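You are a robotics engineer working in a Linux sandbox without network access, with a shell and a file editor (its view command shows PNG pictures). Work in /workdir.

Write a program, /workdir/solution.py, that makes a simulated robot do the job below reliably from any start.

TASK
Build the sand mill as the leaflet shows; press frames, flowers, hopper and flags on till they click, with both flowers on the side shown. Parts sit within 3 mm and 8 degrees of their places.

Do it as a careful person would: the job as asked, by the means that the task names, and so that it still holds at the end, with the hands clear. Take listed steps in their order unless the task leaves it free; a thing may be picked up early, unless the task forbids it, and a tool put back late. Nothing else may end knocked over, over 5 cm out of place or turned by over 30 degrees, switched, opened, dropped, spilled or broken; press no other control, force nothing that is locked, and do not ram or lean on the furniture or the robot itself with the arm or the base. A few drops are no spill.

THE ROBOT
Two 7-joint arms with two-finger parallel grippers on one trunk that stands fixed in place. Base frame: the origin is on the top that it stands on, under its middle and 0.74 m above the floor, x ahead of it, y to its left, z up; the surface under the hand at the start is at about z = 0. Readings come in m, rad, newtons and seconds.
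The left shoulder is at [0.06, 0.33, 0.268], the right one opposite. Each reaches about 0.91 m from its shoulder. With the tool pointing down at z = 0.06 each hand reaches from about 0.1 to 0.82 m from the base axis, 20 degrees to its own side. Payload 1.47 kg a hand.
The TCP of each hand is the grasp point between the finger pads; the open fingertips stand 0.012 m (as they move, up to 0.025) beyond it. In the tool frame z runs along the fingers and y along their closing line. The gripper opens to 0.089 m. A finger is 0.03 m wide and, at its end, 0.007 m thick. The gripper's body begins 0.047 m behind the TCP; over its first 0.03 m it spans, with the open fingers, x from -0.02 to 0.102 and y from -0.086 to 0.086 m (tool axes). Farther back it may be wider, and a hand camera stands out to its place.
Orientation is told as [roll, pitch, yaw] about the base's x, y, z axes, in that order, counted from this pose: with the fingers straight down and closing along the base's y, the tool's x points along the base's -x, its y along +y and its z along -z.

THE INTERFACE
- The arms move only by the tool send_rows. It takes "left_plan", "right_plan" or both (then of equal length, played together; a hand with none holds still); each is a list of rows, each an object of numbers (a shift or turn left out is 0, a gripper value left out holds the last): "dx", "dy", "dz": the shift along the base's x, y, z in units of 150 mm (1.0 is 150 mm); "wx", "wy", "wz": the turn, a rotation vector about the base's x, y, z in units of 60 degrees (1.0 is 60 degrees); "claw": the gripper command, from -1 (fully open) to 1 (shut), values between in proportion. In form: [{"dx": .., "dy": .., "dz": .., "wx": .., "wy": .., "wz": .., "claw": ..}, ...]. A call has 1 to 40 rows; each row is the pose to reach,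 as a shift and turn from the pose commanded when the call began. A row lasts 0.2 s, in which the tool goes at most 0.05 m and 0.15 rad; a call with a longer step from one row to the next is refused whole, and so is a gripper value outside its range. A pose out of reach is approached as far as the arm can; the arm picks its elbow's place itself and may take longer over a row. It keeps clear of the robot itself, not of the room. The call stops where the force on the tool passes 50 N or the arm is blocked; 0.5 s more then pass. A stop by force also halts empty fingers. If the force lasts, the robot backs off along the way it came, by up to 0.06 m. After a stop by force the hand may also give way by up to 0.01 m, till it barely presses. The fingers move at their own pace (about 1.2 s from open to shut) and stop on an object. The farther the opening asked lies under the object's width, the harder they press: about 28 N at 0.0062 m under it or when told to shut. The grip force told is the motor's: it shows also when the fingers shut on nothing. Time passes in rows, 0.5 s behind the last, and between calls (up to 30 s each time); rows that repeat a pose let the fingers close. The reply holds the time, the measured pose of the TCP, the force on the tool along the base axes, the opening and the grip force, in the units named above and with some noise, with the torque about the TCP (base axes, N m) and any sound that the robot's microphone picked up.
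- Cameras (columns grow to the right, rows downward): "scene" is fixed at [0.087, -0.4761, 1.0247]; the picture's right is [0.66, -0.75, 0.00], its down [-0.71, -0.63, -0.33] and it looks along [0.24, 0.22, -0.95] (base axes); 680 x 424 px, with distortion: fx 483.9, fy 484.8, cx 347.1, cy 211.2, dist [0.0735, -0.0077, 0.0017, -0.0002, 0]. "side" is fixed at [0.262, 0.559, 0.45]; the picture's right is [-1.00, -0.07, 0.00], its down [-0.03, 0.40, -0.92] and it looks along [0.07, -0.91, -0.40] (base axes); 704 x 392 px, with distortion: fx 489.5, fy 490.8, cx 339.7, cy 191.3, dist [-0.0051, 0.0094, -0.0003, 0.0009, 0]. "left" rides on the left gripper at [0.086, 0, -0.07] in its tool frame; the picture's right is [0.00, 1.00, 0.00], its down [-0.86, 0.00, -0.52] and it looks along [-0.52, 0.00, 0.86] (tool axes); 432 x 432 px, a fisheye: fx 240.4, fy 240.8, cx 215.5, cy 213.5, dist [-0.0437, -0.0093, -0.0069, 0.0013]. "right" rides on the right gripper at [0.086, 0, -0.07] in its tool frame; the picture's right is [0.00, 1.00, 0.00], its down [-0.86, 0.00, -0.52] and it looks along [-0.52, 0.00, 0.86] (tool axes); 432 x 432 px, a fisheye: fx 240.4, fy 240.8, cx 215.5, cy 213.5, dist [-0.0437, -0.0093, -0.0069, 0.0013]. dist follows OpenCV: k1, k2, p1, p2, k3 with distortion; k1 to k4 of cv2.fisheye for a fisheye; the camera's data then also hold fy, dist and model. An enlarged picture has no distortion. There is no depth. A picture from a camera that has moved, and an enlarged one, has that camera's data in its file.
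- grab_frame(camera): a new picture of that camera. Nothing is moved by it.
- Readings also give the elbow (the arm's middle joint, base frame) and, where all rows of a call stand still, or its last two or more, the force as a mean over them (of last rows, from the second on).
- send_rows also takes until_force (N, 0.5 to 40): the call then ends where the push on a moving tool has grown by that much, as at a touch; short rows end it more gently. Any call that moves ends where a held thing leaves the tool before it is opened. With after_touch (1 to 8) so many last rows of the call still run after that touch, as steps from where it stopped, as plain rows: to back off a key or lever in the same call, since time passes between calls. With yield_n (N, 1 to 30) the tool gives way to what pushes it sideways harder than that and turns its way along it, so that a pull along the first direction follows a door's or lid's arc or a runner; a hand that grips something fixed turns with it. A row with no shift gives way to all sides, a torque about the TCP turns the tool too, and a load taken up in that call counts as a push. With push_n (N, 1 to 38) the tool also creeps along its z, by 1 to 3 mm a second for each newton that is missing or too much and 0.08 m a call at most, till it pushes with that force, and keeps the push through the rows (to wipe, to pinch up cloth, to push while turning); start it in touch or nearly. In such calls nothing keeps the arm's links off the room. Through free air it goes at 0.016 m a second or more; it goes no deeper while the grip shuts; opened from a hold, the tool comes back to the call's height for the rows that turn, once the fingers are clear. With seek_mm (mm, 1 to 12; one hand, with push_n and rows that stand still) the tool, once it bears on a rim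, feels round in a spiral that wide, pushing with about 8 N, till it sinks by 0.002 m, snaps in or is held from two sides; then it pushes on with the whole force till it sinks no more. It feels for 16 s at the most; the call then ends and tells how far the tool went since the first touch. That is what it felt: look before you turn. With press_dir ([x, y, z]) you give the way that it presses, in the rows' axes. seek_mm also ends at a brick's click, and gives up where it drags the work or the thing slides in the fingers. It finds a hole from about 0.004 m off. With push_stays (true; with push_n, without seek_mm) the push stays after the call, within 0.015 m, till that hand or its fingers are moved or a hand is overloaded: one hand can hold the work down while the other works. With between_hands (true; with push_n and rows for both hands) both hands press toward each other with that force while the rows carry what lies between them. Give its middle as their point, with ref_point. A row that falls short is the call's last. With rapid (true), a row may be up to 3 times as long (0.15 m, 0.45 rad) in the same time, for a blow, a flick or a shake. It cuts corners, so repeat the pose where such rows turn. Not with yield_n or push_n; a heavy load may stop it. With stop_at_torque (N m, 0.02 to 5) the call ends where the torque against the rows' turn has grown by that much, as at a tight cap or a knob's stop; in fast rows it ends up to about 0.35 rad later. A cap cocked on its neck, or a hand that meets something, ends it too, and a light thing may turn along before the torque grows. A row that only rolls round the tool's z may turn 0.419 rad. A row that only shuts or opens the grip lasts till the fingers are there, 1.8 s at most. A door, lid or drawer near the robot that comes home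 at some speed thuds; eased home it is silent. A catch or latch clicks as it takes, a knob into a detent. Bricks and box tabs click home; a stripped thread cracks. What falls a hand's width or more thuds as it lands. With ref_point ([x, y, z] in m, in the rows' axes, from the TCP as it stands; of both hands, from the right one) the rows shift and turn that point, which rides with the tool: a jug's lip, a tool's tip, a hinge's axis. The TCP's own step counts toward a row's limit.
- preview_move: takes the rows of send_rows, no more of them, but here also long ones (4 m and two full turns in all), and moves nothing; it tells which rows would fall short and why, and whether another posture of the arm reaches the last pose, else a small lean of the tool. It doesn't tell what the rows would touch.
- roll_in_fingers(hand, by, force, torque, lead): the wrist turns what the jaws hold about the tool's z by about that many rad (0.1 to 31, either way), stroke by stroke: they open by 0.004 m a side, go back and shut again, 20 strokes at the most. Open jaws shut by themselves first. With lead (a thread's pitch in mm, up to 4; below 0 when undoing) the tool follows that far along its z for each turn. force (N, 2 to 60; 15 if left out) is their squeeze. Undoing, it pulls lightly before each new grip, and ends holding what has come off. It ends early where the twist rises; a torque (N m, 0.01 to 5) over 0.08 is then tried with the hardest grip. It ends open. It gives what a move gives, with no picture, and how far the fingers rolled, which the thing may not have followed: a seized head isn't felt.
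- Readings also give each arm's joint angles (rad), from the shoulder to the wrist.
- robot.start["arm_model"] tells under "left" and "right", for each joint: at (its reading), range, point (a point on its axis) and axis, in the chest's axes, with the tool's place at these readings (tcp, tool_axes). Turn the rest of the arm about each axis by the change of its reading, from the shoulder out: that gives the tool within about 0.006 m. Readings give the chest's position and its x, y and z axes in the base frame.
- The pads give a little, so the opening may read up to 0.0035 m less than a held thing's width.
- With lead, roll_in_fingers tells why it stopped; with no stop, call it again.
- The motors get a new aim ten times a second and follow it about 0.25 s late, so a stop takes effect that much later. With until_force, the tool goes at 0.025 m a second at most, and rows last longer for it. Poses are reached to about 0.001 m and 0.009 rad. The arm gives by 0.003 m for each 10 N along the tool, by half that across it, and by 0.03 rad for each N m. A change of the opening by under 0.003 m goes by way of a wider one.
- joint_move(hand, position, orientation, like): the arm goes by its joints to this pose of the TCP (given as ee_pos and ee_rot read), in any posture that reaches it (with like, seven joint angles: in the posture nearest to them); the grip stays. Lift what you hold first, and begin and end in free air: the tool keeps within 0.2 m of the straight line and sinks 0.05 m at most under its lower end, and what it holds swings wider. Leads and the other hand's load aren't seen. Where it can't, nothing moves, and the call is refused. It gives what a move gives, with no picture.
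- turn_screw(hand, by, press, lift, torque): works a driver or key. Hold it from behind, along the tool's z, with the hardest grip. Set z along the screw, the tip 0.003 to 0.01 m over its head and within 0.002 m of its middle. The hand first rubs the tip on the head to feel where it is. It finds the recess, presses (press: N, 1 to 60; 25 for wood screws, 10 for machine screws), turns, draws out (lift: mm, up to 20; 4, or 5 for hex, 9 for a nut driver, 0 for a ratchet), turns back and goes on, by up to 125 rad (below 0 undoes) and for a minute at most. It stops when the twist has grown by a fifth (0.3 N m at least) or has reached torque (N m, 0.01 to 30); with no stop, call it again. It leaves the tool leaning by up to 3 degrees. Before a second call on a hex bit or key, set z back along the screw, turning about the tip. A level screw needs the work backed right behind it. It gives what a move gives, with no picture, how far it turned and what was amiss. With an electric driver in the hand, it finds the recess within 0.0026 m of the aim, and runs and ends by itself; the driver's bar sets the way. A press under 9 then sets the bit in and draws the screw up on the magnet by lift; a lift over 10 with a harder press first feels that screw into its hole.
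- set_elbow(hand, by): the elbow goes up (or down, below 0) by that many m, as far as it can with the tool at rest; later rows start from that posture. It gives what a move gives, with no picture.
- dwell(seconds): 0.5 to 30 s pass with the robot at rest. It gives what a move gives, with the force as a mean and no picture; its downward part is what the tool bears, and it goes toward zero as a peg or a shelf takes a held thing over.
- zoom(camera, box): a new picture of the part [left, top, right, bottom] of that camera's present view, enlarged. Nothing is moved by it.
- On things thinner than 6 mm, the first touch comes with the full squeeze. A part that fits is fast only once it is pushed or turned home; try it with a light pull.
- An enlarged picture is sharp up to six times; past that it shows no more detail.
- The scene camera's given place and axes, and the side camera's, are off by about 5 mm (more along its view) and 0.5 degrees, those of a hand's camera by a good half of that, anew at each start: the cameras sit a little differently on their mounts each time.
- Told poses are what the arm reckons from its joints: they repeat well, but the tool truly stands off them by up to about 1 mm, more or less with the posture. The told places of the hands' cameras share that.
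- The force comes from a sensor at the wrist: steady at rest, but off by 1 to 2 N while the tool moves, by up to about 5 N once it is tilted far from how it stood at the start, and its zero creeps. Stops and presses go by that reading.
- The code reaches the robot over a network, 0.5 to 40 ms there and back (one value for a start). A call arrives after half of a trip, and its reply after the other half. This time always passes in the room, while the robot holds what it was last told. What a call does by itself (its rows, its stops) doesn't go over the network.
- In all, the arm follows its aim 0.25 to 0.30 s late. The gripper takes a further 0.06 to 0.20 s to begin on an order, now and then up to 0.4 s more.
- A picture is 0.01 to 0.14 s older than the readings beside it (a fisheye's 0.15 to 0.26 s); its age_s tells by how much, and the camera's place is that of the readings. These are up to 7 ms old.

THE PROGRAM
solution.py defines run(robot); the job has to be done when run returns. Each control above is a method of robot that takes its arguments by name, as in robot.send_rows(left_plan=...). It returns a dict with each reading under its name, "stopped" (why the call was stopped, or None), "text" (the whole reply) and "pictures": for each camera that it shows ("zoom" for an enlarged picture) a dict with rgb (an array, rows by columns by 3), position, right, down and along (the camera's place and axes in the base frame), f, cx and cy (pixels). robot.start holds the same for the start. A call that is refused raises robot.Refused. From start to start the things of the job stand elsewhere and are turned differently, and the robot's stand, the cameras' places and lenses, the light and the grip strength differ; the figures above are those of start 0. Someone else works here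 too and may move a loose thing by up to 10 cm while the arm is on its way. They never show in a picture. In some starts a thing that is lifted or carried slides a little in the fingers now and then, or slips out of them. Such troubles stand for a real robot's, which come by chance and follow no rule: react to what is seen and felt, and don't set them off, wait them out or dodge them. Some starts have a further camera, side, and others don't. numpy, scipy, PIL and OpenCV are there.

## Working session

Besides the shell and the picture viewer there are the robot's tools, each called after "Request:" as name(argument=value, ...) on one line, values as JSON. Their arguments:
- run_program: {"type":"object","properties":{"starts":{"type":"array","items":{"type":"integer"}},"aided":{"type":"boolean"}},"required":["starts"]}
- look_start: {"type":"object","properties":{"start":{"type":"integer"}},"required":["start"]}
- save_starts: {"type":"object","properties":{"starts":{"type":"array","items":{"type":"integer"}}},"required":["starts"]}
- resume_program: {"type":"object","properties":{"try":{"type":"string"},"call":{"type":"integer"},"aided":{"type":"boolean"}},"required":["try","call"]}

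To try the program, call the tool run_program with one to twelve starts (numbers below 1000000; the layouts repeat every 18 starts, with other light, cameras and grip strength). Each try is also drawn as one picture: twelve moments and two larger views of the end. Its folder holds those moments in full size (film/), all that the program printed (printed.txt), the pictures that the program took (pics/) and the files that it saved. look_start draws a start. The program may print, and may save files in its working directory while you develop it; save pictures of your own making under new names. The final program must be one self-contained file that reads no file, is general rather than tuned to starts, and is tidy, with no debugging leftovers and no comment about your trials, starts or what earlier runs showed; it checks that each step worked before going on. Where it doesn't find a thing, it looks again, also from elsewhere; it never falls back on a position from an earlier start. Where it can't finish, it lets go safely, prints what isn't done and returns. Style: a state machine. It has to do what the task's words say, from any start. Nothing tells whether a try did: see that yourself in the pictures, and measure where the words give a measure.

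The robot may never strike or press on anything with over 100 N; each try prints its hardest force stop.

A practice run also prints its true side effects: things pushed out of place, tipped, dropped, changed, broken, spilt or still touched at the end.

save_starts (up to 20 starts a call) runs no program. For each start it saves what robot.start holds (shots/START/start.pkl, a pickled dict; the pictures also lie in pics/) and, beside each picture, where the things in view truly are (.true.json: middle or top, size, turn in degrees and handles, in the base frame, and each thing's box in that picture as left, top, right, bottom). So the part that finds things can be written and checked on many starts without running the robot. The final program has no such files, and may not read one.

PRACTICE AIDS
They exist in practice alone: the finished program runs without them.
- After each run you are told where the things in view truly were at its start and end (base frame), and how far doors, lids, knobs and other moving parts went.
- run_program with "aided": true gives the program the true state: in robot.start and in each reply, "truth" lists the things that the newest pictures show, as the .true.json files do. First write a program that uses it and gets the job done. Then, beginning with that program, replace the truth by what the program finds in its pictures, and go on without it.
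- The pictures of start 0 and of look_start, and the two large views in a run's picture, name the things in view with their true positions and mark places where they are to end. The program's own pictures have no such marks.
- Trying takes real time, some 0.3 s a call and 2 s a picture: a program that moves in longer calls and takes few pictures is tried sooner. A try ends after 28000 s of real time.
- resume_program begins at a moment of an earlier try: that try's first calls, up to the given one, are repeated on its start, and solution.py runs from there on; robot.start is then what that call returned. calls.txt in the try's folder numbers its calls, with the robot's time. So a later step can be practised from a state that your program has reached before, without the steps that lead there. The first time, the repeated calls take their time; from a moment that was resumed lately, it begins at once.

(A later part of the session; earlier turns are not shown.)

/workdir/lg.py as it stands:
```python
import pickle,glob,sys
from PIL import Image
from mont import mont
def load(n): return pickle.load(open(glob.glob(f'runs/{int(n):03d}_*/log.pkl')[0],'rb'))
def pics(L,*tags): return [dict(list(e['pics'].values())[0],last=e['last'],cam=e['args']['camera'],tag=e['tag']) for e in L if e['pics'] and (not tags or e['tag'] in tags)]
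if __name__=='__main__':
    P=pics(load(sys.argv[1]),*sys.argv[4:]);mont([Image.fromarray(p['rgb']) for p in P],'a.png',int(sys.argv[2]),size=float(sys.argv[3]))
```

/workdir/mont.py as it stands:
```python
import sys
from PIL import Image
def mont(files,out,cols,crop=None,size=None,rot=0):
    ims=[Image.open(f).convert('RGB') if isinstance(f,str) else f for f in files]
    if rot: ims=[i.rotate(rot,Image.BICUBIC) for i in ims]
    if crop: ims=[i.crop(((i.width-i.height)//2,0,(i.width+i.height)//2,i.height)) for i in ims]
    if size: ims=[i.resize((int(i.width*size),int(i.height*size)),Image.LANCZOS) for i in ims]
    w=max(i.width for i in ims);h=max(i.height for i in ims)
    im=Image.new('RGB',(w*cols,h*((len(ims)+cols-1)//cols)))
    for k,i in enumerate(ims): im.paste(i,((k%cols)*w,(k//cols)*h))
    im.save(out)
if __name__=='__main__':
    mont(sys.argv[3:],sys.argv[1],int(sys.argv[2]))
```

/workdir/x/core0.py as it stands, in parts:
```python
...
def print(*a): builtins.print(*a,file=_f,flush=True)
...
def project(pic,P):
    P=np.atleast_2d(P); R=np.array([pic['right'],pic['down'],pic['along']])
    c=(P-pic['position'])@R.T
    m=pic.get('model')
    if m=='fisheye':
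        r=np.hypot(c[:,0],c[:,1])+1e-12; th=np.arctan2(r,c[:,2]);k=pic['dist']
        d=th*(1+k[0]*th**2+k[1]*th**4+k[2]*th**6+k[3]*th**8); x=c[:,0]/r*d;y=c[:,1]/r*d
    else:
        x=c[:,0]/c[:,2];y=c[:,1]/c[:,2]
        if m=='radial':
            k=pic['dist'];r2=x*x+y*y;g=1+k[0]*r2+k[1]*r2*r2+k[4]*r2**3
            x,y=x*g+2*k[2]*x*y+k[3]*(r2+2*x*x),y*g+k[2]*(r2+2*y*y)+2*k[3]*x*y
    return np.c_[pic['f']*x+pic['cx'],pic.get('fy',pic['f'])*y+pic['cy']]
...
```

View /workdir/a.png

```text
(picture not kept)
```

```bash
mkdir -p /workdir/src && cd /workdir && cat > src/a_geom.py <<'E'
import itertools
import math
from dataclasses import dataclass, field

import cv2
import numpy as np
from scipy import ndimage
from scipy.spatial import Delaunay, cKDTree
from scipy.spatial.transform import Rotation

# ---------------------------------------------------------------------------
# Poses: 4 x 4 matrices, metres and radians
# ---------------------------------------------------------------------------

MM = 0.001
DEG = math.pi / 180
EX, EY, EZ = np.eye(3)
TOOL_DOWN = np.diag([-1.0, 1.0, -1.0, 1.0])


def norm(v):
    return float(np.linalg.norm(v))


def unit(v):
    v = np.asarray(v, float)
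    return v / (np.linalg.norm(v, axis=-1, keepdims=True) + 1e-15)


def pose(place=(0, 0, 0), axes=None):
    T = np.eye(4)
    T[:3, 3] = place
    if axes is not None:
        T[:3, :3] = axes
    return T


def shift(x=0.0, y=0.0, z=0.0):
    return pose((x, y, z))


def turn(vector, about=(0, 0, 0)):
    """The turn by a rotation vector about a point."""
    R = cv2.Rodrigues(np.asarray(vector, float))[0]
    return pose(about - R @ about, R)


def inv(T):
    return pose(-T[:3, :3].T @ T[:3, 3], T[:3, :3].T)


def apply(T, points):
    return np.asarray(points) @ T[:3, :3].T + T[:3, 3]


def rotvec(T):
    return Rotation.from_matrix(T[..., :3, :3]).as_rotvec()


def gap(A, B):
    """Shift and rotation vector that lead from pose A to pose B."""
    return B[:3, 3] - A[:3, 3], rotvec(B[:3, :3] @ A[:3, :3].T)


def moved(T, by=(0, 0, 0), vector=(0, 0, 0)):
    """T shifted, and turned about its own origin, in the outer axes."""
    return pose(T[:3, 3] + by, turn(vector)[:3, :3] @ T[:3, :3])


def line(A, B, step, angle):
    """Even steps from pose A (left out) to pose B."""
    by, vector = gap(A, B)
    n = max(1, math.ceil(max(norm(by) / step, norm(vector) / angle)))
    return [moved(A, by * i / n, vector * i / n) for i in range(1, n + 1)]


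def swing(a, b):
    """The shortest rotation vector that takes direction a to direction b."""
    axis = np.cross(a, b)
    if norm(axis) < 1e-9:
        axis = 1e-9 * unit(np.cross(a, EX if abs(a[0]) < 0.9 else EY))
    return unit(axis) * math.atan2(norm(axis), np.dot(a, b))


def heading(v):
    return math.atan2(v[1], v[0])


def wrap(angle):
    return (angle + math.pi) % (2 * math.pi) - math.pi


E
cat > src/b_mesh.py <<'E'
# ---------------------------------------------------------------------------
# Meshes: triangles that hide things, and edges that pictures are matched to
# ---------------------------------------------------------------------------

@dataclass
class Mesh:
    triangles: np.ndarray   # n x 3 corners
    edges: np.ndarray       # n x (two ends, the normals of the two faces)

    def __add__(self, other):
        return Mesh(np.concatenate([self.triangles, other.triangles]),
                    np.concatenate([self.edges, other.edges]))

    def at(self, T):
        ends, normals = apply(T, self.edges[:, :2]), self.edges[:, 2:] @ T[:3, :3].T
        return Mesh(apply(T, self.triangles), np.concatenate([ends, normals], 1))

    def copies(self, xs, ys=(0,)):
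        return sum((self.at(shift(x, y)) for x in xs for y in ys), NOTHING)


NOTHING = Mesh(np.zeros((0, 3, 3)), np.zeros((0, 4, 3)))


def circle(r, n=24):
    a = np.arange(n) * 2 * math.pi / n
    return r * np.c_[np.cos(a), np.sin(a)]


def oblong(x, y, r=0.0):
    """Outline with half sides x and y and corners of radius r."""
    arcs = np.linspace(0, math.pi / 2, 6) if r else [0]
    return np.array([[sx * (x - r) + r * math.cos(a + k * math.pi / 2),
                      sy * (y - r) + r * math.sin(a + k * math.pi / 2)]
                     for k, (sx, sy) in enumerate([(1, 1), (-1, 1), (-1, -1), (1, -1)]) for a in arcs])


def mirrored(half):
    return np.array(list(half) + [(-x, y) for x, y in reversed(half)], float)


def loft(levels):
    """The solid through outlines (counter-clockwise), each given with its height."""
    rings = np.array([np.c_[outline, np.full(len(outline), z)] for outline, z in levels])
    ahead = np.roll(rings, -1, 1)
    faces = unit(np.cross(ahead[1:] - rings[:-1], rings[1:] - ahead[:-1]))
    flat = np.broadcast_to(EZ, rings[:1].shape)
    around = np.stack([rings, ahead, np.concatenate([-flat, faces]), np.concatenate([faces, flat])], 2)
    along = np.stack([rings[:-1], rings[1:], np.roll(faces, 1, 1), faces], 2)
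    triangles = [np.stack([rings[:-1], ahead[:-1], ahead[1:]], 2).reshape(-1, 3, 3),
                 np.stack([rings[:-1], ahead[1:], rings[1:]], 2).reshape(-1, 3, 3)]
    for ring, order in ((rings[0], -1), (rings[-1], 1)):
        outline = ring[:, :2].astype(np.float32)
        triangles += [t[None, ::order] for t in ring[Delaunay(outline).simplices]
                      if cv2.pointPolygonTest(outline, tuple(t.mean(0)[:2]), False) > 0]
    return Mesh(np.concatenate(triangles), np.concatenate([around.reshape(-1, 4, 3), along.reshape(-1, 4, 3)]))


def prism(outline, low, high):
    return loft([(outline, low), (outline, high)])


def lathe(*profile, n=20):
    return loft([(circle(r, n), z) for r, z in profile])


def slab(outline, half):
    """A plate that stands in the xz plane."""
    return prism(np.asarray(outline, float), -half, half).at(turn(EX * 90 * DEG))


def hole(outline, z, facing=1):
    """The rim of a hole in a level face."""
    ring = np.c_[outline, np.full(len(outline), z)]
    normal = np.broadcast_to(facing * EZ, ring.shape)
    return Mesh(NOTHING.triangles, np.stack([ring, np.roll(ring, -1, 0), normal, 0 * normal], 1))


def hidden(points, eye, triangles, slack=0.6 * MM):
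    """Which of the points lie behind a triangle as seen from the eye."""
    a, b, c = np.moveaxis(triangles - eye, 1, 0)
    sides = np.stack([np.cross(b, a), np.cross(c, b), np.cross(a, c)])
    volume = (sides[0] * c).sum(1)
    sides, volume = sides[:, volume > 1e-13].astype(np.float32), volume[volume > 1e-13].astype(np.float32)
    rays = points - eye
    rays = (rays - slack * unit(rays)).astype(np.float32)
    out = np.zeros(len(points), bool)
    for i in range(0, len(points), 256):
        u, v, w = (rays[i:i + 256] @ side.T for side in sides)
        out[i:i + 256] = ((np.minimum(np.minimum(u, v), w) >= 0) & (u + v + w > volume)).any(1)
    return out


E
cat > x/models0.py <<'E'
PAR={
'base':dict(X=80,Y=57.5,r=12,H=11,w=2.5,F=3,sx=27,bx=8,by=28,bz=17,hx=4.4,hy=20.4,kx=62,ky=42,kr=9,kh=4.3,kz=28,lo=0.5),
'floor':dict(X=50,Y=29,H=12,ro=14.5,ri=12,cz=16,px=27,py=20,pr=3.4,sx=27,hx=4.4,hy=10.4),
'roof':dict(X=50,Y=29,H=12,ro=10,ri=7.4,cz=16,px=27,py=18,pr=3.4,fx=40,fr=3.2),
'blue':dict(t=4,tw=20,tl=12,w0=28,w1=24,z1=42,w2=26,z2=78,vi=11,nw=3.5,nz=50,py=20,pr=3,pz=83,pt=85,pe=1.8),
'teal':dict(t=4,tw=10,tl=12,w0=28,w1=24,z1=28,w2=24,z2=60,vi=11,nw=3.5,nz=36,py=18,pr=3,pz=65,pt=67,pe=1.8),
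'yellow':dict(R=31,w=19,d=2,hr=5.5,hz=22.5,ar=3,s=33,l=50),
'orange':dict(R=23,w=19,d=2,hr=5.5,hz=22.5,ar=3,s=33,l=50),
'flower':dict(hr=8,p0=7,p1=12,pc=13,pr=7,top=13,dr=5.5),
'hopper':dict(r0=7,z0=10,r1=12,R=28,z1=34,H=50,ri=26,lz=38,lr=20),
'sieve':dict(R=24,t=2.5,kr=6,kz=26,kt=28,ke=4.5),
'flag':dict(r=3,tl=9,cr=5.5,ch=3,H=72,p0=50,p1=70,pl=24,pm=53,pt=.7,pr=3.3),
'spade':dict(r=3.5,z0=56,w0=9,z1=62,w1=15,z2=88,w2=6,H=98,t=2),
'rake':dict(r=3.5,z0=58,w=16,z1=68,H=88,t=2,tw=2,tx=14),
}
def peg(r,z0,z1,z2,e): return lathe((r,z0),(r,z1),(e,z2),n=16)
def base(X,Y,r,H,w,F,sx,bx,by,bz,hx,hy,kx,ky,kr,kh,kz,lo):
    tray=loft([(oblong(X-lo,Y-lo,r-lo),0),(oblong(X,Y,r),H),(oblong(X-w,Y-w,r-w),H),(oblong(X-w,Y-w,r-w),F)])
    return tray+(prism(oblong(bx,by),F,bz)+hole(oblong(hx,hy),bz)).copies((-sx,sx))+(prism(circle(kr),F,kz)+hole(circle(kh),kz)).copies((-kx,kx),(ky,))
def plate(X,Y,H,ro,ri,cz,px,py,pr):
    return prism(oblong(X,Y),0,H)+prism(circle(ro),H,cz)+hole(circle(ri),cz)+hole(circle(pr,12),H).copies((-px,px),(-py,py))
def floor(sx,hx,hy,**k): return plate(**k)+hole(oblong(hx,hy),k['H']).copies((-sx,sx))
def roof(fx,fr,**k): return plate(**k)+hole(circle(fr,12),k['H']).copies((-fx,fx))
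def blue(t,tw,tl,w0,w1,z1,w2,z2,vi,nw,nz,py,pr,pz,pt,pe):
    return slab(mirrored([(tw,-tl),(tw,0),(w0,0),(w1,z1),(w2,z2),(vi,z2),(nw,nz),(nw,z1)]),t)+peg(pr,z2,pz,pt,pe).copies((-py,py))
teal=blue
def yellow(R,w,d,hr,hz,ar,s,l):
    return prism(circle(R,36),-w,d-w)+prism(circle(R,36),w-d,w)+lathe((ar-1,-s),(ar,1.5-s),(ar,-hz),(hr,-hz),(hr,-w))+lathe((hr,w),(hr,hz),(ar,hz),(ar,l-1.5),(ar-1,l))
orange=yellow
def flower(hr,p0,p1,pc,pr,top,dr):
    m=prism(circle(hr),0,top)+hole(circle(dr),top)
    for x,y in circle(pc,6): m=m+prism(circle(pr,20),p0,p1).at(shift(x,y))
    return m
def hopper(r0,z0,r1,R,z1,H,ri,lz,lr): return lathe((r0-1,0),(r0,1.5),(r0,z0),(r1,z0),(R,z1),(R,H),(ri,H),(ri,lz),(lr,lz),(4,z0),n=36)
def sieve(R,t,kr,kz,kt,ke): return prism(circle(R,36),0,t)+peg(kr,t,kz,kt,ke)
def flag(r,tl,cr,ch,H,p0,p1,pl,pm,pt,pr): return lathe((r-1,-tl),(r,1.5-tl),(r,0),(cr,0),(cr,ch),(pr,ch),(pr,H),n=16)+slab([(0,p0),(pl,pm),(0,p1)],pt).at(turn(EZ*90*DEG))
def spade(r,z0,w0,z1,w1,z2,w2,H,t): return lathe((r,0),(r,z0),n=16)+slab(mirrored([(w0,z0),(w1,z1),(w1,z2),(w2,H)]),t)
def rake(r,z0,w,z1,H,t,tw,tx): return lathe((r,0),(r,z0),n=16)+prism(oblong(w,t),z0,z1)+prism(oblong(tw,t),z1,H).copies(np.linspace(-tx,tx,4))
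E
cat > x/geo.py <<'E'
import sys; sys.path.insert(0,'.')
exec(open('src/a_geom.py').read()+open('src/b_mesh.py').read()+open('x/models0.py').read())
from lg import *
import json,os
sys.path.insert(0,'x')
import core0
MOUNT=pose([.0864,0,-.07],np.c_[[0,1,0],[-.8557,0,-.5175],[-.5175,0,.8557]])
def camT(p,cal):
    T=pose(p['position'],Rotation.from_matrix(np.c_[p['right'],p['down'],p['along']]).as_matrix())
    return T@pose(cal[:3])@turn(cal[3:]) if p['cam']=='right' else T
def proj(p,C,P):
    return core0.project(dict(p,position=C[:3,3],right=C[:3,0],down=C[:3,1],along=C[:3,2]),P)
def scaled(m): 
    e=m.edges.copy();e[:,:2]*=MM;return Mesh(m.triangles*MM,e)
def samples(m,sp=1.2*MM):
    L=np.linalg.norm(m.edges[:,1]-m.edges[:,0],axis=1);n=np.maximum(1,np.round(L/sp)).astype(int)
    idx=np.repeat(np.arange(len(L)),n);fr=np.concatenate([(np.arange(k)+.5)/k for k in n]);return idx,fr
def pts(m,idx,fr): return m.edges[idx,0]*(1-fr[:,None])+m.edges[idx,1]*fr[:,None]
def visible(m,C,p,zmin=-1):
    idx,fr=samples(m);P=pts(m,idx,fr);v=unit(C[:3,3]-P);e=m.edges[idx]
    a=(e[:,2]*v).sum(1);b=(e[:,3]*v).sum(1);sharp=(e[:,2]*e[:,3]).sum(1)<.87
    k=((a*b<0)|(sharp&(np.maximum(a,b)>0.05)))&(P[:,2]>zmin)
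    uv=proj(p,C,P);h,w=p['rgb'].shape[:2];k&=(uv>4).all(1)&(uv<[w-4,h-4]).all(1)
    idx,fr,P=idx[k],fr[k],P[k];k=~hidden(P,C[:3,3],m.triangles)
    return idx[k],fr[k]
def cands(p,uv,n,R):
    img=cv2.GaussianBlur(np.sqrt(p['rgb'].astype(np.float32)*255),(0,0),.8)
    s=np.arange(-R-2,R+3);t=np.c_[-n[:,1],n[:,0]];pr=0
    for o in(-1.5,0,1.5):
        q=(uv[:,None]+n[:,None]*s[None,:,None]+o*t[:,None]).astype(np.float32)
        pr=pr+cv2.remap(img,q[...,0],q[...,1],cv2.INTER_CUBIC,borderMode=cv2.BORDER_REPLICATE)/3
    g=np.linalg.norm(pr[:,2:]-pr[:,:-2],axis=2);l,c,r=g[:,:-2],g[:,1:-1],g[:,2:]
    pk=(c>l)&(c>=r)&(c>5);off=s[2:-2]+np.where(pk,.5*(l-r)/np.minimum(l-2*c+r,-1e-6),0)
    return off,pk*c/(c+20)
def solve(name,par,T,P,cal,free,fitcal=False,psig=(3,3,.01,.01,.01,3),sched=(2.5,1.5,1,.6,.4,.3,.2),zmin=-1,prior=3,per=0):
    """psig: pose prior mm/deg in world axes"""
    par=dict(par);p0=dict(par);cal=np.array(cal,float);f=globals()[name]
    D=np.zeros((len(P),3))
    for sg in sched:
        m=scaled(f(**par)).at(T);ms=[scaled(f(**dict(par,**{k:par[k]+.01}))).at(T) for k in free];JJ=[];OO=[];WW=[];SS=[]
        for i,p in enumerate(P):
            C=pose(D[i])@camT(p,cal);idx,fr=visible(m,C,p,zmin)
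            if len(idx)==0: continue
            X=pts(m,idx,fr);uv=proj(p,C,X)
            t=unit(proj(p,C,pts(m,idx,fr+.01))-uv);n=np.c_[-t[:,1],t[:,0]];d=lambda u:((u-uv)*n).sum(1)
            G=np.stack([d(proj(p,C,X+1e-5*a))/1e-5 for a in np.eye(3)],1)
            J=[G*MM,np.cross(X-T[:3,3],G)*DEG]
            J+=[np.stack([d(proj(p,pose(D[i])@camT(p,cal+1e-5*a),X))/1e-5 for a in np.eye(6)],1)*np.r_[[MM]*3,[DEG]*3]]
            J+=[d(proj(p,C,pts(mm,idx,fr)))[:,None]/.01 for mm in ms]
            E=np.zeros((len(X),3*len(P)));E[:,3*i:3*i+3]=-G*MM;J.append(E)
            o,w=cands(p,uv,n,24);JJ.append(np.hstack(J));OO.append(o);WW.append(w);SS.append(np.maximum(.8,np.linalg.norm(G,axis=1)*MM*sg))
        J,O,W,S=map(np.concatenate,(JJ,OO,WW,SS))
        pr=np.r_[psig,[3,3,3,.4,.4,.4] if fitcal else [1e-4]*6,[prior]*len(free),[per or 1e-4]*(3*len(P))];x=np.zeros(J.shape[1])
        x0=np.r_[np.zeros(12),[p0[k]-par[k] for k in free],-D.ravel()/MM]
        for it in range(12):
            e=O-(J@x)[:,None];r=W*np.exp(-.5*(e/S[:,None])**2);tot=r.sum(1)+1e-9;y=(r*O).sum(1)/tot;w=tot/(tot+.1)/S**2/8
            H=J.T@(J*w[:,None])+np.diag(pr**-2.);x=np.linalg.solve(H,J.T@(w*y)+x0/pr**2)
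        T=moved(T,x[:3]*MM,x[3:6]*DEG);cal+=x[6:12]*np.r_[[MM]*3,[DEG]*3]
        for k,v in zip(free,x[12:]): par[k]+=v
        D+=x[12+len(free):].reshape(-1,3)*MM
    print(name,'inl %.2f rms %.2f'%((tot>.1).mean(),np.sqrt(np.average((y-J@x)**2,weights=w))),'pos',np.round(T[:3,3]*1e3,2),np.round(Rotation.from_matrix(T[:3,:3]).as_euler('xyz',degrees=True),2))
    print('   ',{k:round(float(v),2) for k,v in par.items()})
    if fitcal: print('cal',np.round(cal/np.r_[[MM]*3,[DEG]*3],3))
    if per: print('per',np.round(D/MM,2).tolist())
    return par,T,cal
def draw(name,par,T,P,cal,k=2):
    m=scaled(globals()[name](**par)).at(T);out=[]
    for p in P:
        C=camT(p,cal);idx,fr=visible(m,C,p);im=cv2.resize(p['rgb'],None,fx=k,fy=k,interpolation=cv2.INTER_CUBIC)
        if len(idx):
          for u in (proj(p,C,pts(m,idx,fr))+.5)*k-.5: cv2.circle(im,tuple(np.round(u*16).astype(int).tolist()),12,(255,0,0) if name in('base','floor','sieve','teal','yellow','flag') else (0,255,0),-1,cv2.LINE_AA,4)
        out.append(Image.fromarray(im))
    return out
def at(x,y,z,yaw): return pose([x,y,z])@turn(EZ*yaw*DEG)
E
cat > x/g1.py <<'E'
exec(open('x/geo.py').read())
P=pics(load(4),'base')
par,T,cal=solve('base',PAR['base'],at(.35,-.245,0,-89),P,np.zeros(6),[],True,sched=(3,2,1.5))
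fr=[k for k in par if k not in('kz',)]
par,T,cal=solve('base',par,T,P,cal,fr,True)
par,T,cal=solve('base',par,T,P,cal,fr,True,per=.3,sched=(.5,.3,.2))
pickle.dump(cal,open('x/cal0.pkl','wb'))
mont(draw('base',par,T,[P[1],P[5]],cal),'a.png',2)
E
time python3 x/g1.py
```

```text
base inl 0.98 rms 1.36 pos [ 350.02 -245.55   -0.  ] [  0.     0.   -88.97]
    {'X': 80.0, 'Y': 57.5, 'r': 12.0, 'H': 11.0, 'w': 2.5, 'F': 3.0, 'sx': 27.0, 'bx': 8.0, 'by': 28.0, 'bz': 17.0, 'hx': 4.4, 'hy': 20.4, 'kx': 62.0, 'ky': 42.0, 'kr': 9.0, 'kh': 4.3, 'kz': 28.0, 'lo': 0.5}
cal [-1.89   0.298 -2.441 -0.094  0.056  0.164]
base inl 0.89 rms 0.58 pos [ 350.57 -245.11    0.  ] [ 1.000e-02 -1.000e-02 -8.742e+01]
    {'X': 77.18, 'Y': 54.86, 'r': 10.45, 'H': 13.35, 'w': 0.02, 'F': 2.28, 'sx': 29.89, 'bx': 8.72, 'by': 29.68, 'bz': 16.13, 'hx': 4.52, 'hy': 20.45, 'kx': 61.75, 'ky': 39.97, 'kr': 8.89, 'kh': 4.28, 'kz': 28.0, 'lo': -1.6}
cal [-3.521  0.721 -2.098 -0.015  0.784 -1.188]
base inl 0.91 rms 0.49 pos [ 350.53 -245.15    0.  ] [ 2.000e-02 -2.000e-02 -8.727e+01]
    {'X': 77.18, 'Y': 54.7, 'r': 10.52, 'H': 13.64, 'w': 0.01, 'F': 2.49, 'sx': 29.96, 'bx': 8.77, 'by': 29.65, 'bz': 15.68, 'hx': 4.54, 'hy': 20.47, 'kx': 61.82, 'ky': 39.94, 'kr': 8.87, 'kh': 4.29, 'kz': 28.0, 'lo': -2.09}
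cal [-3.143 -0.477 -1.983 -0.306  0.706 -1.357]
per [[-0.53, 0.03, -0.29], [0.05, -0.12, 0.09], [-0.05, 0.09, 0.02], [0.22, 0.27, 0.05], [0.11, 0.51, -0.08], [-0.23, -0.39, 0.26], [-0.09, -0.17, 0.09], [0.51, -0.21, -0.16]]
real	0m7.479s
user	0m10.527s
sys	0m0.428s
```

View /workdir/a.png

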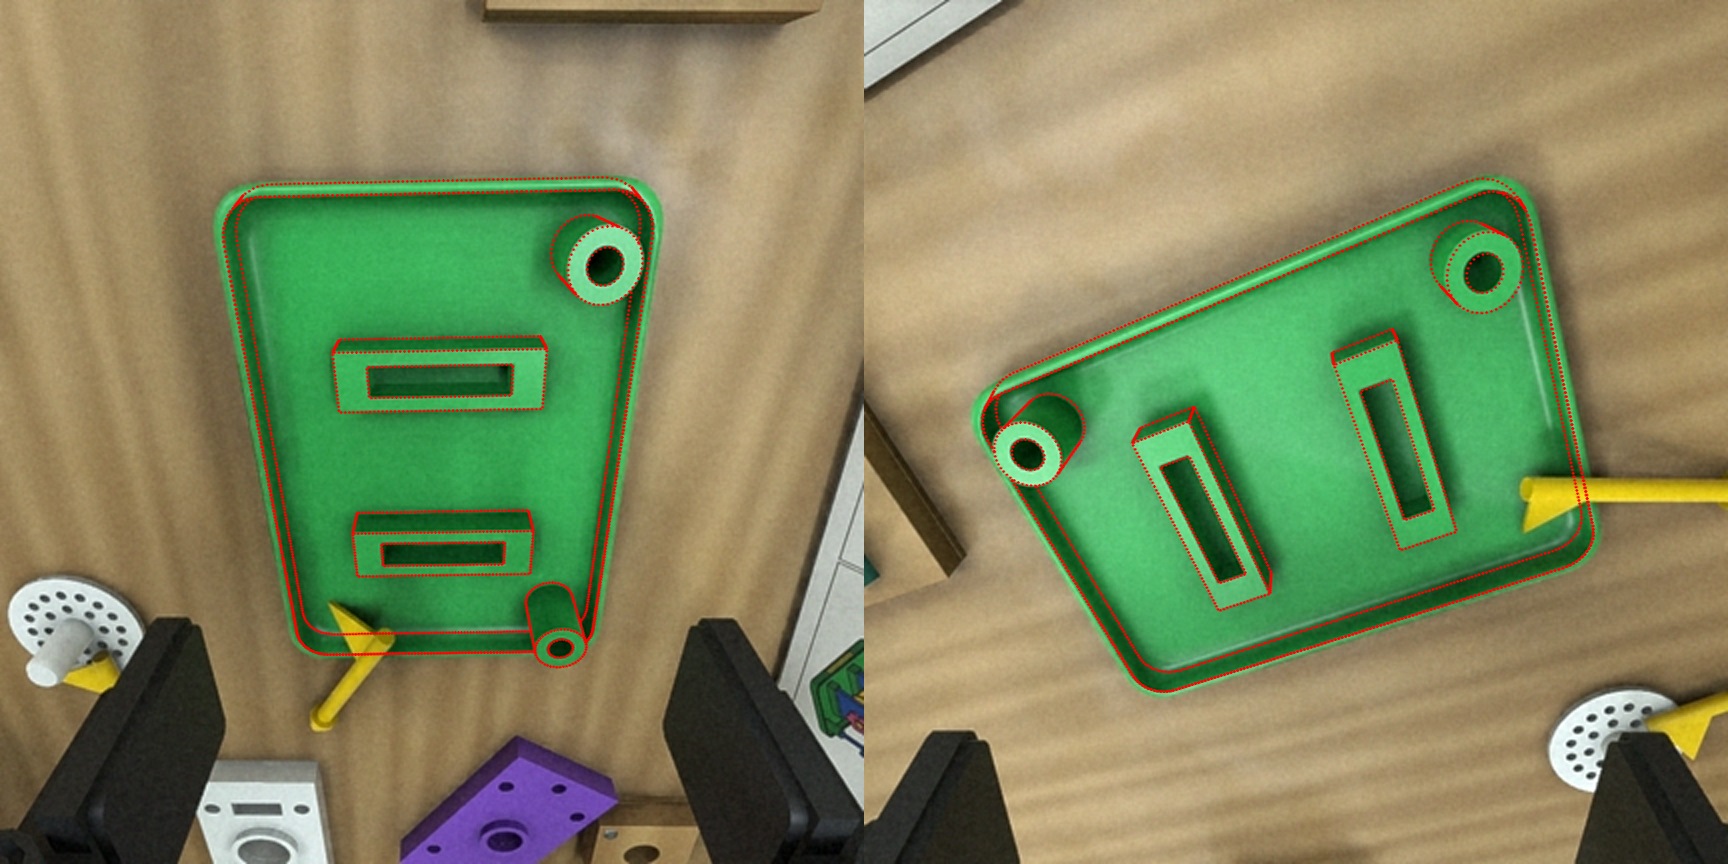

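```bash
cd /workdir && python3 - <<'E'
s=open('x/geo.py').read()
s=s.replace("x0=np.r_[np.zeros(12),","x0=np.r_[gap(T,T0)[0]/MM,gap(T,T0)[1]/DEG,(c0-cal)/np.r_[[MM]*3,[DEG]*3],").replace("D=np.zeros((len(P),3))","D=np.zeros((len(P),3));T0=T;c0=cal*(not fitcal)").replace("<.87","<.6")
open('x/geo.py','w').write(s)
s=open('x/models0.py').read()
s=s.replace("H=11,w=2.5,F=3,sx=27,bx=8,by=28,bz=17,hx=4.4,hy=20.4,kx=62,ky=42,kr=9,kh=4.3,kz=28,lo=0.5","H=14,w=1.5,F=3,sx=30,bx=9,by=30,bz=16,hx=4.4,hy=20.4,kx=62,ky=40,kr=9,kh=4.3,kz=28,lo=1,li=3")
s=s.replace("kz,lo):","kz,lo,li):").replace("tray=loft([(oblong(X-lo,Y-lo,r-lo),0),(oblong(X,Y,r),H),(oblong(X-w,Y-w,r-w),H),(oblong(X-w,Y-w,r-w),F)])","tray=loft([(oblong(X-d,Y-d,r-d),z) for d,z in[(lo,0)]+[(w-w*math.cos(a),H-w+w*math.sin(a)) for a in np.linspace(0,np.pi,5)]+[(li,F)]])")
s=s.replace("px=27,py=20,pr=3.4,sx=27","px=30,py=20,pr=3.4,sx=30").replace("px=27,py=18","px=30,py=18")
open('x/models0.py','w').write(s)
E
cat > x/g1.py <<'E'
exec(open('x/geo.py').read())
P=pics(load(4),'base');L=load(5);ps=(1,1,.01,.01,.01,.3)
par,T,cal=solve('base',PAR['base'],at(.35,-.245,0,-89),P,np.zeros(6),[],True,sched=(3,2,1.5,1,.5),psig=ps)
fr=[k for k in par if k not in('kz','kx','sx')]
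par,T,cal=solve('base',par,at(.35,-.245,0,-89),P,cal,fr,True,per=.3,sched=(1,.7,.5,.3,.2,.2),psig=ps)
pickle.dump(cal,open('x/cal0.pkl','wb'))
out=draw('base',par,T,[P[5]],cal,1)
W=lambda x,y,z,yaw:at(x,y,z,yaw)@turn(EX*-90*DEG)@shift(z=-.0085)
for n,tag,T,ps,zmin,show in[('floor','floor',at(.265,-.455,0,-90),None,-1,[0]),('roof','roof',at(.382,-.444,0,57),None,-1,[0]),
  ('blue','blue2',at(.395,.04,.018,0),(1,1,.01,.5,.1,.5),.0175,[0,1]),('teal','teal',at(.395,-.11,.018,0),(1,1,.01,.5,.1,.5),.0175,[1,3]),
  ('yellow','yellow',W(.153,-.165,.031,173),(3,3,1,.01,.01,3),-1,[2]),('orange','orange',W(.269,.058,.023,180),(3,3,1,.01,.01,3),-1,[0]),
  ('flower','flower2',at(.27,-.613,.022,-90),None,-1,[4,5]),('sieve','sieve',at(.208,-.321,0,0),None,-1,[3]),
  ('spade','spade',at(.39,-.562,.004,90),(1,1,.01,1,1,1),.023,[1]),('rake','rake',at(.39,-.628,.004,90),(1,1,.01,1,1,1),.023,[1]),
  ('flag','flag',at(.209,-.373,.005,18)@turn(EX*-89*DEG)@turn(EZ*90*DEG)@shift(0,-.0105,-.0315),(3,3,1,3,3,3),-1,[1,2])]:
    P=pics(L,tag)
    if n in('spade','rake'):P=P[:4]
    par,T,_=solve(n,PAR[n],T,P,cal,list(PAR[n]),psig=ps or (2,2,.01,.01,.01,2),zmin=zmin,per=.25)
    out+=draw(n,par,T,[P[i] for i in show],cal,1)
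mont(out,'a.png',4)
E
time python3 x/g1.py | grep -v ^per
```

```text
base inl 0.86 rms 0.68 pos [ 350.59 -245.18    0.  ] [  0.    -0.   -88.87]
    {'X': 80.0, 'Y': 57.5, 'r': 12.0, 'H': 14.0, 'w': 1.5, 'F': 3.0, 'sx': 30.0, 'bx': 9.0, 'by': 30.0, 'bz': 16.0, 'hx': 4.4, 'hy': 20.4, 'kx': 62.0, 'ky': 40.0, 'kr': 9.0, 'kh': 4.3, 'kz': 28.0, 'lo': 1.0, 'li': 3.0}
cal [-1.38   0.525 -2.786 -0.078  0.056  0.068]
base inl 0.81 rms 0.53 pos [ 350.76 -245.13   -0.  ] [  0.    -0.   -88.92]
    {'X': 80.1, 'Y': 57.39, 'r': 12.16, 'H': 13.19, 'w': 5.19, 'F': 3.85, 'sx': 30.0, 'bx': 8.92, 'by': 29.81, 'bz': 15.67, 'hx': 4.55, 'hy': 20.54, 'kx': 62.0, 'ky': 39.84, 'kr': 9.01, 'kh': 4.31, 'kz': 28.0, 'lo': 1.0, 'li': 3.0}
cal [-0.071  0.75  -2.751  0.006 -0.279 -0.027]
floor inl 0.95 rms 0.32 pos [ 264.99 -454.73    0.  ] [ -0.    -0.   -90.06]
    {'X': 50.02, 'Y': 29.02, 'H': 11.44, 'ro': 12.83, 'ri': 12.87, 'cz': 15.72, 'px': 30.04, 'py': 21.04, 'pr': 3.68, 'sx': 30.02, 'hx': 4.53, 'hy': 11.48}
roof inl 0.96 rms 0.41 pos [ 382.24 -443.59    0.  ] [-0.    0.   56.78]
    {'X': 49.95, 'Y': 28.98, 'H': 11.77, 'ro': 11.82, 'ri': 8.63, 'cz': 15.85, 'px': 29.03, 'py': 17.53, 'pr': 0.0, 'fx': 41.99, 'fr': 3.51}
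blue inl 0.96 rms 0.46 pos [394.86  40.76  18.  ] [-0.16  0.05  0.03]
    {'t': 3.75, 'tw': 20.0, 'tl': 12.0, 'w0': 27.58, 'w1': 23.61, 'z1': 35.94, 'w2': 27.61, 'z2': 78.79, 'vi': 11.89, 'nw': 3.73, 'nz': 47.47, 'py': 20.77, 'pr': 2.93, 'pz': 84.13, 'pt': 86.12, 'pe': 1.78}
teal inl 0.98 rms 0.46 pos [ 394.93 -110.89   18.  ] [-0.28 -0.1  -0.2 ]
    {'t': 3.71, 'tw': 10.0, 'tl': 12.0, 'w0': 27.51, 'w1': 23.58, 'z1': 27.27, 'w2': 27.57, 'z2': 60.95, 'vi': 11.96, 'nw': 3.73, 'nz': 38.39, 'py': 20.77, 'pr': 2.92, 'pz': 66.45, 'pt': 68.16, 'pe': 1.77}
yellow inl 0.89 rms 0.46 pos [ 153.2  -159.32   31.74] [-90.     0.   173.18]
    {'R': 31.93, 'w': 18.98, 'd': 2.07, 'hr': 6.28, 'hz': 24.8, 'ar': 2.88, 's': 36.0, 'l': 46.88}
orange inl 0.76 rms 0.60 pos [268.71  64.18  23.12] [-90.   -0.  179.5]
    {'R': 24.04, 'w': 18.94, 'd': -0.1, 'hr': 4.71, 'hz': 22.65, 'ar': 2.92, 's': 36.01, 'l': 47.05}
flower inl 0.74 rms 0.58 pos [ 270.09 -612.1    22.  ] [  0.     0.   -90.25]
    {'hr': 5.99, 'p0': 9.26, 'p1': 14.3, 'pc': 12.72, 'pr': 7.3, 'top': 15.33, 'dr': 6.0}
sieve inl 0.84 rms 0.65 pos [ 208.36 -320.7     0.  ] [-0.   -0.   -0.85]
    {'R': 25.27, 't': 3.75, 'kr': 6.52, 'kz': 25.92, 'kt': 27.78, 'ke': 5.15}
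spade inl 0.89 rms 0.59 pos [ 390.43 -562.21    4.  ] [-0.09  0.26 89.81]
    {'r': 3.84, 'z0': 58.78, 'w0': 7.75, 'z1': 63.88, 'w1': 14.15, 'z2': 87.43, 'w2': 6.04, 'H': 98.15, 't': 1.75}
rake inl 0.85 rms 0.64 pos [ 390.23 -628.08    4.  ] [-8.000e-02  2.600e-01  8.979e+01]
    {'r': 3.75, 'z0': 59.69, 'w': 15.83, 'z1': 70.33, 'H': 88.17, 't': 1.86, 'tw': 1.74, 'tx': 13.98}
flag inl 0.73 rms 0.75 pos [ 225.77 -399.13    5.71] [-72.24  83.6   29.12]
    {'r': 1.63, 'tl': 8.82, 'cr': 1.86, 'ch': -0.06, 'H': 70.41, 'p0': 45.74, 'p1': 65.26, 'pl': 22.74, 'pm': 58.8, 'pt': 0.08, 'pr': 0.04}
real	0m15.379s
user	0m23.806s
sys	0m0.389s
```

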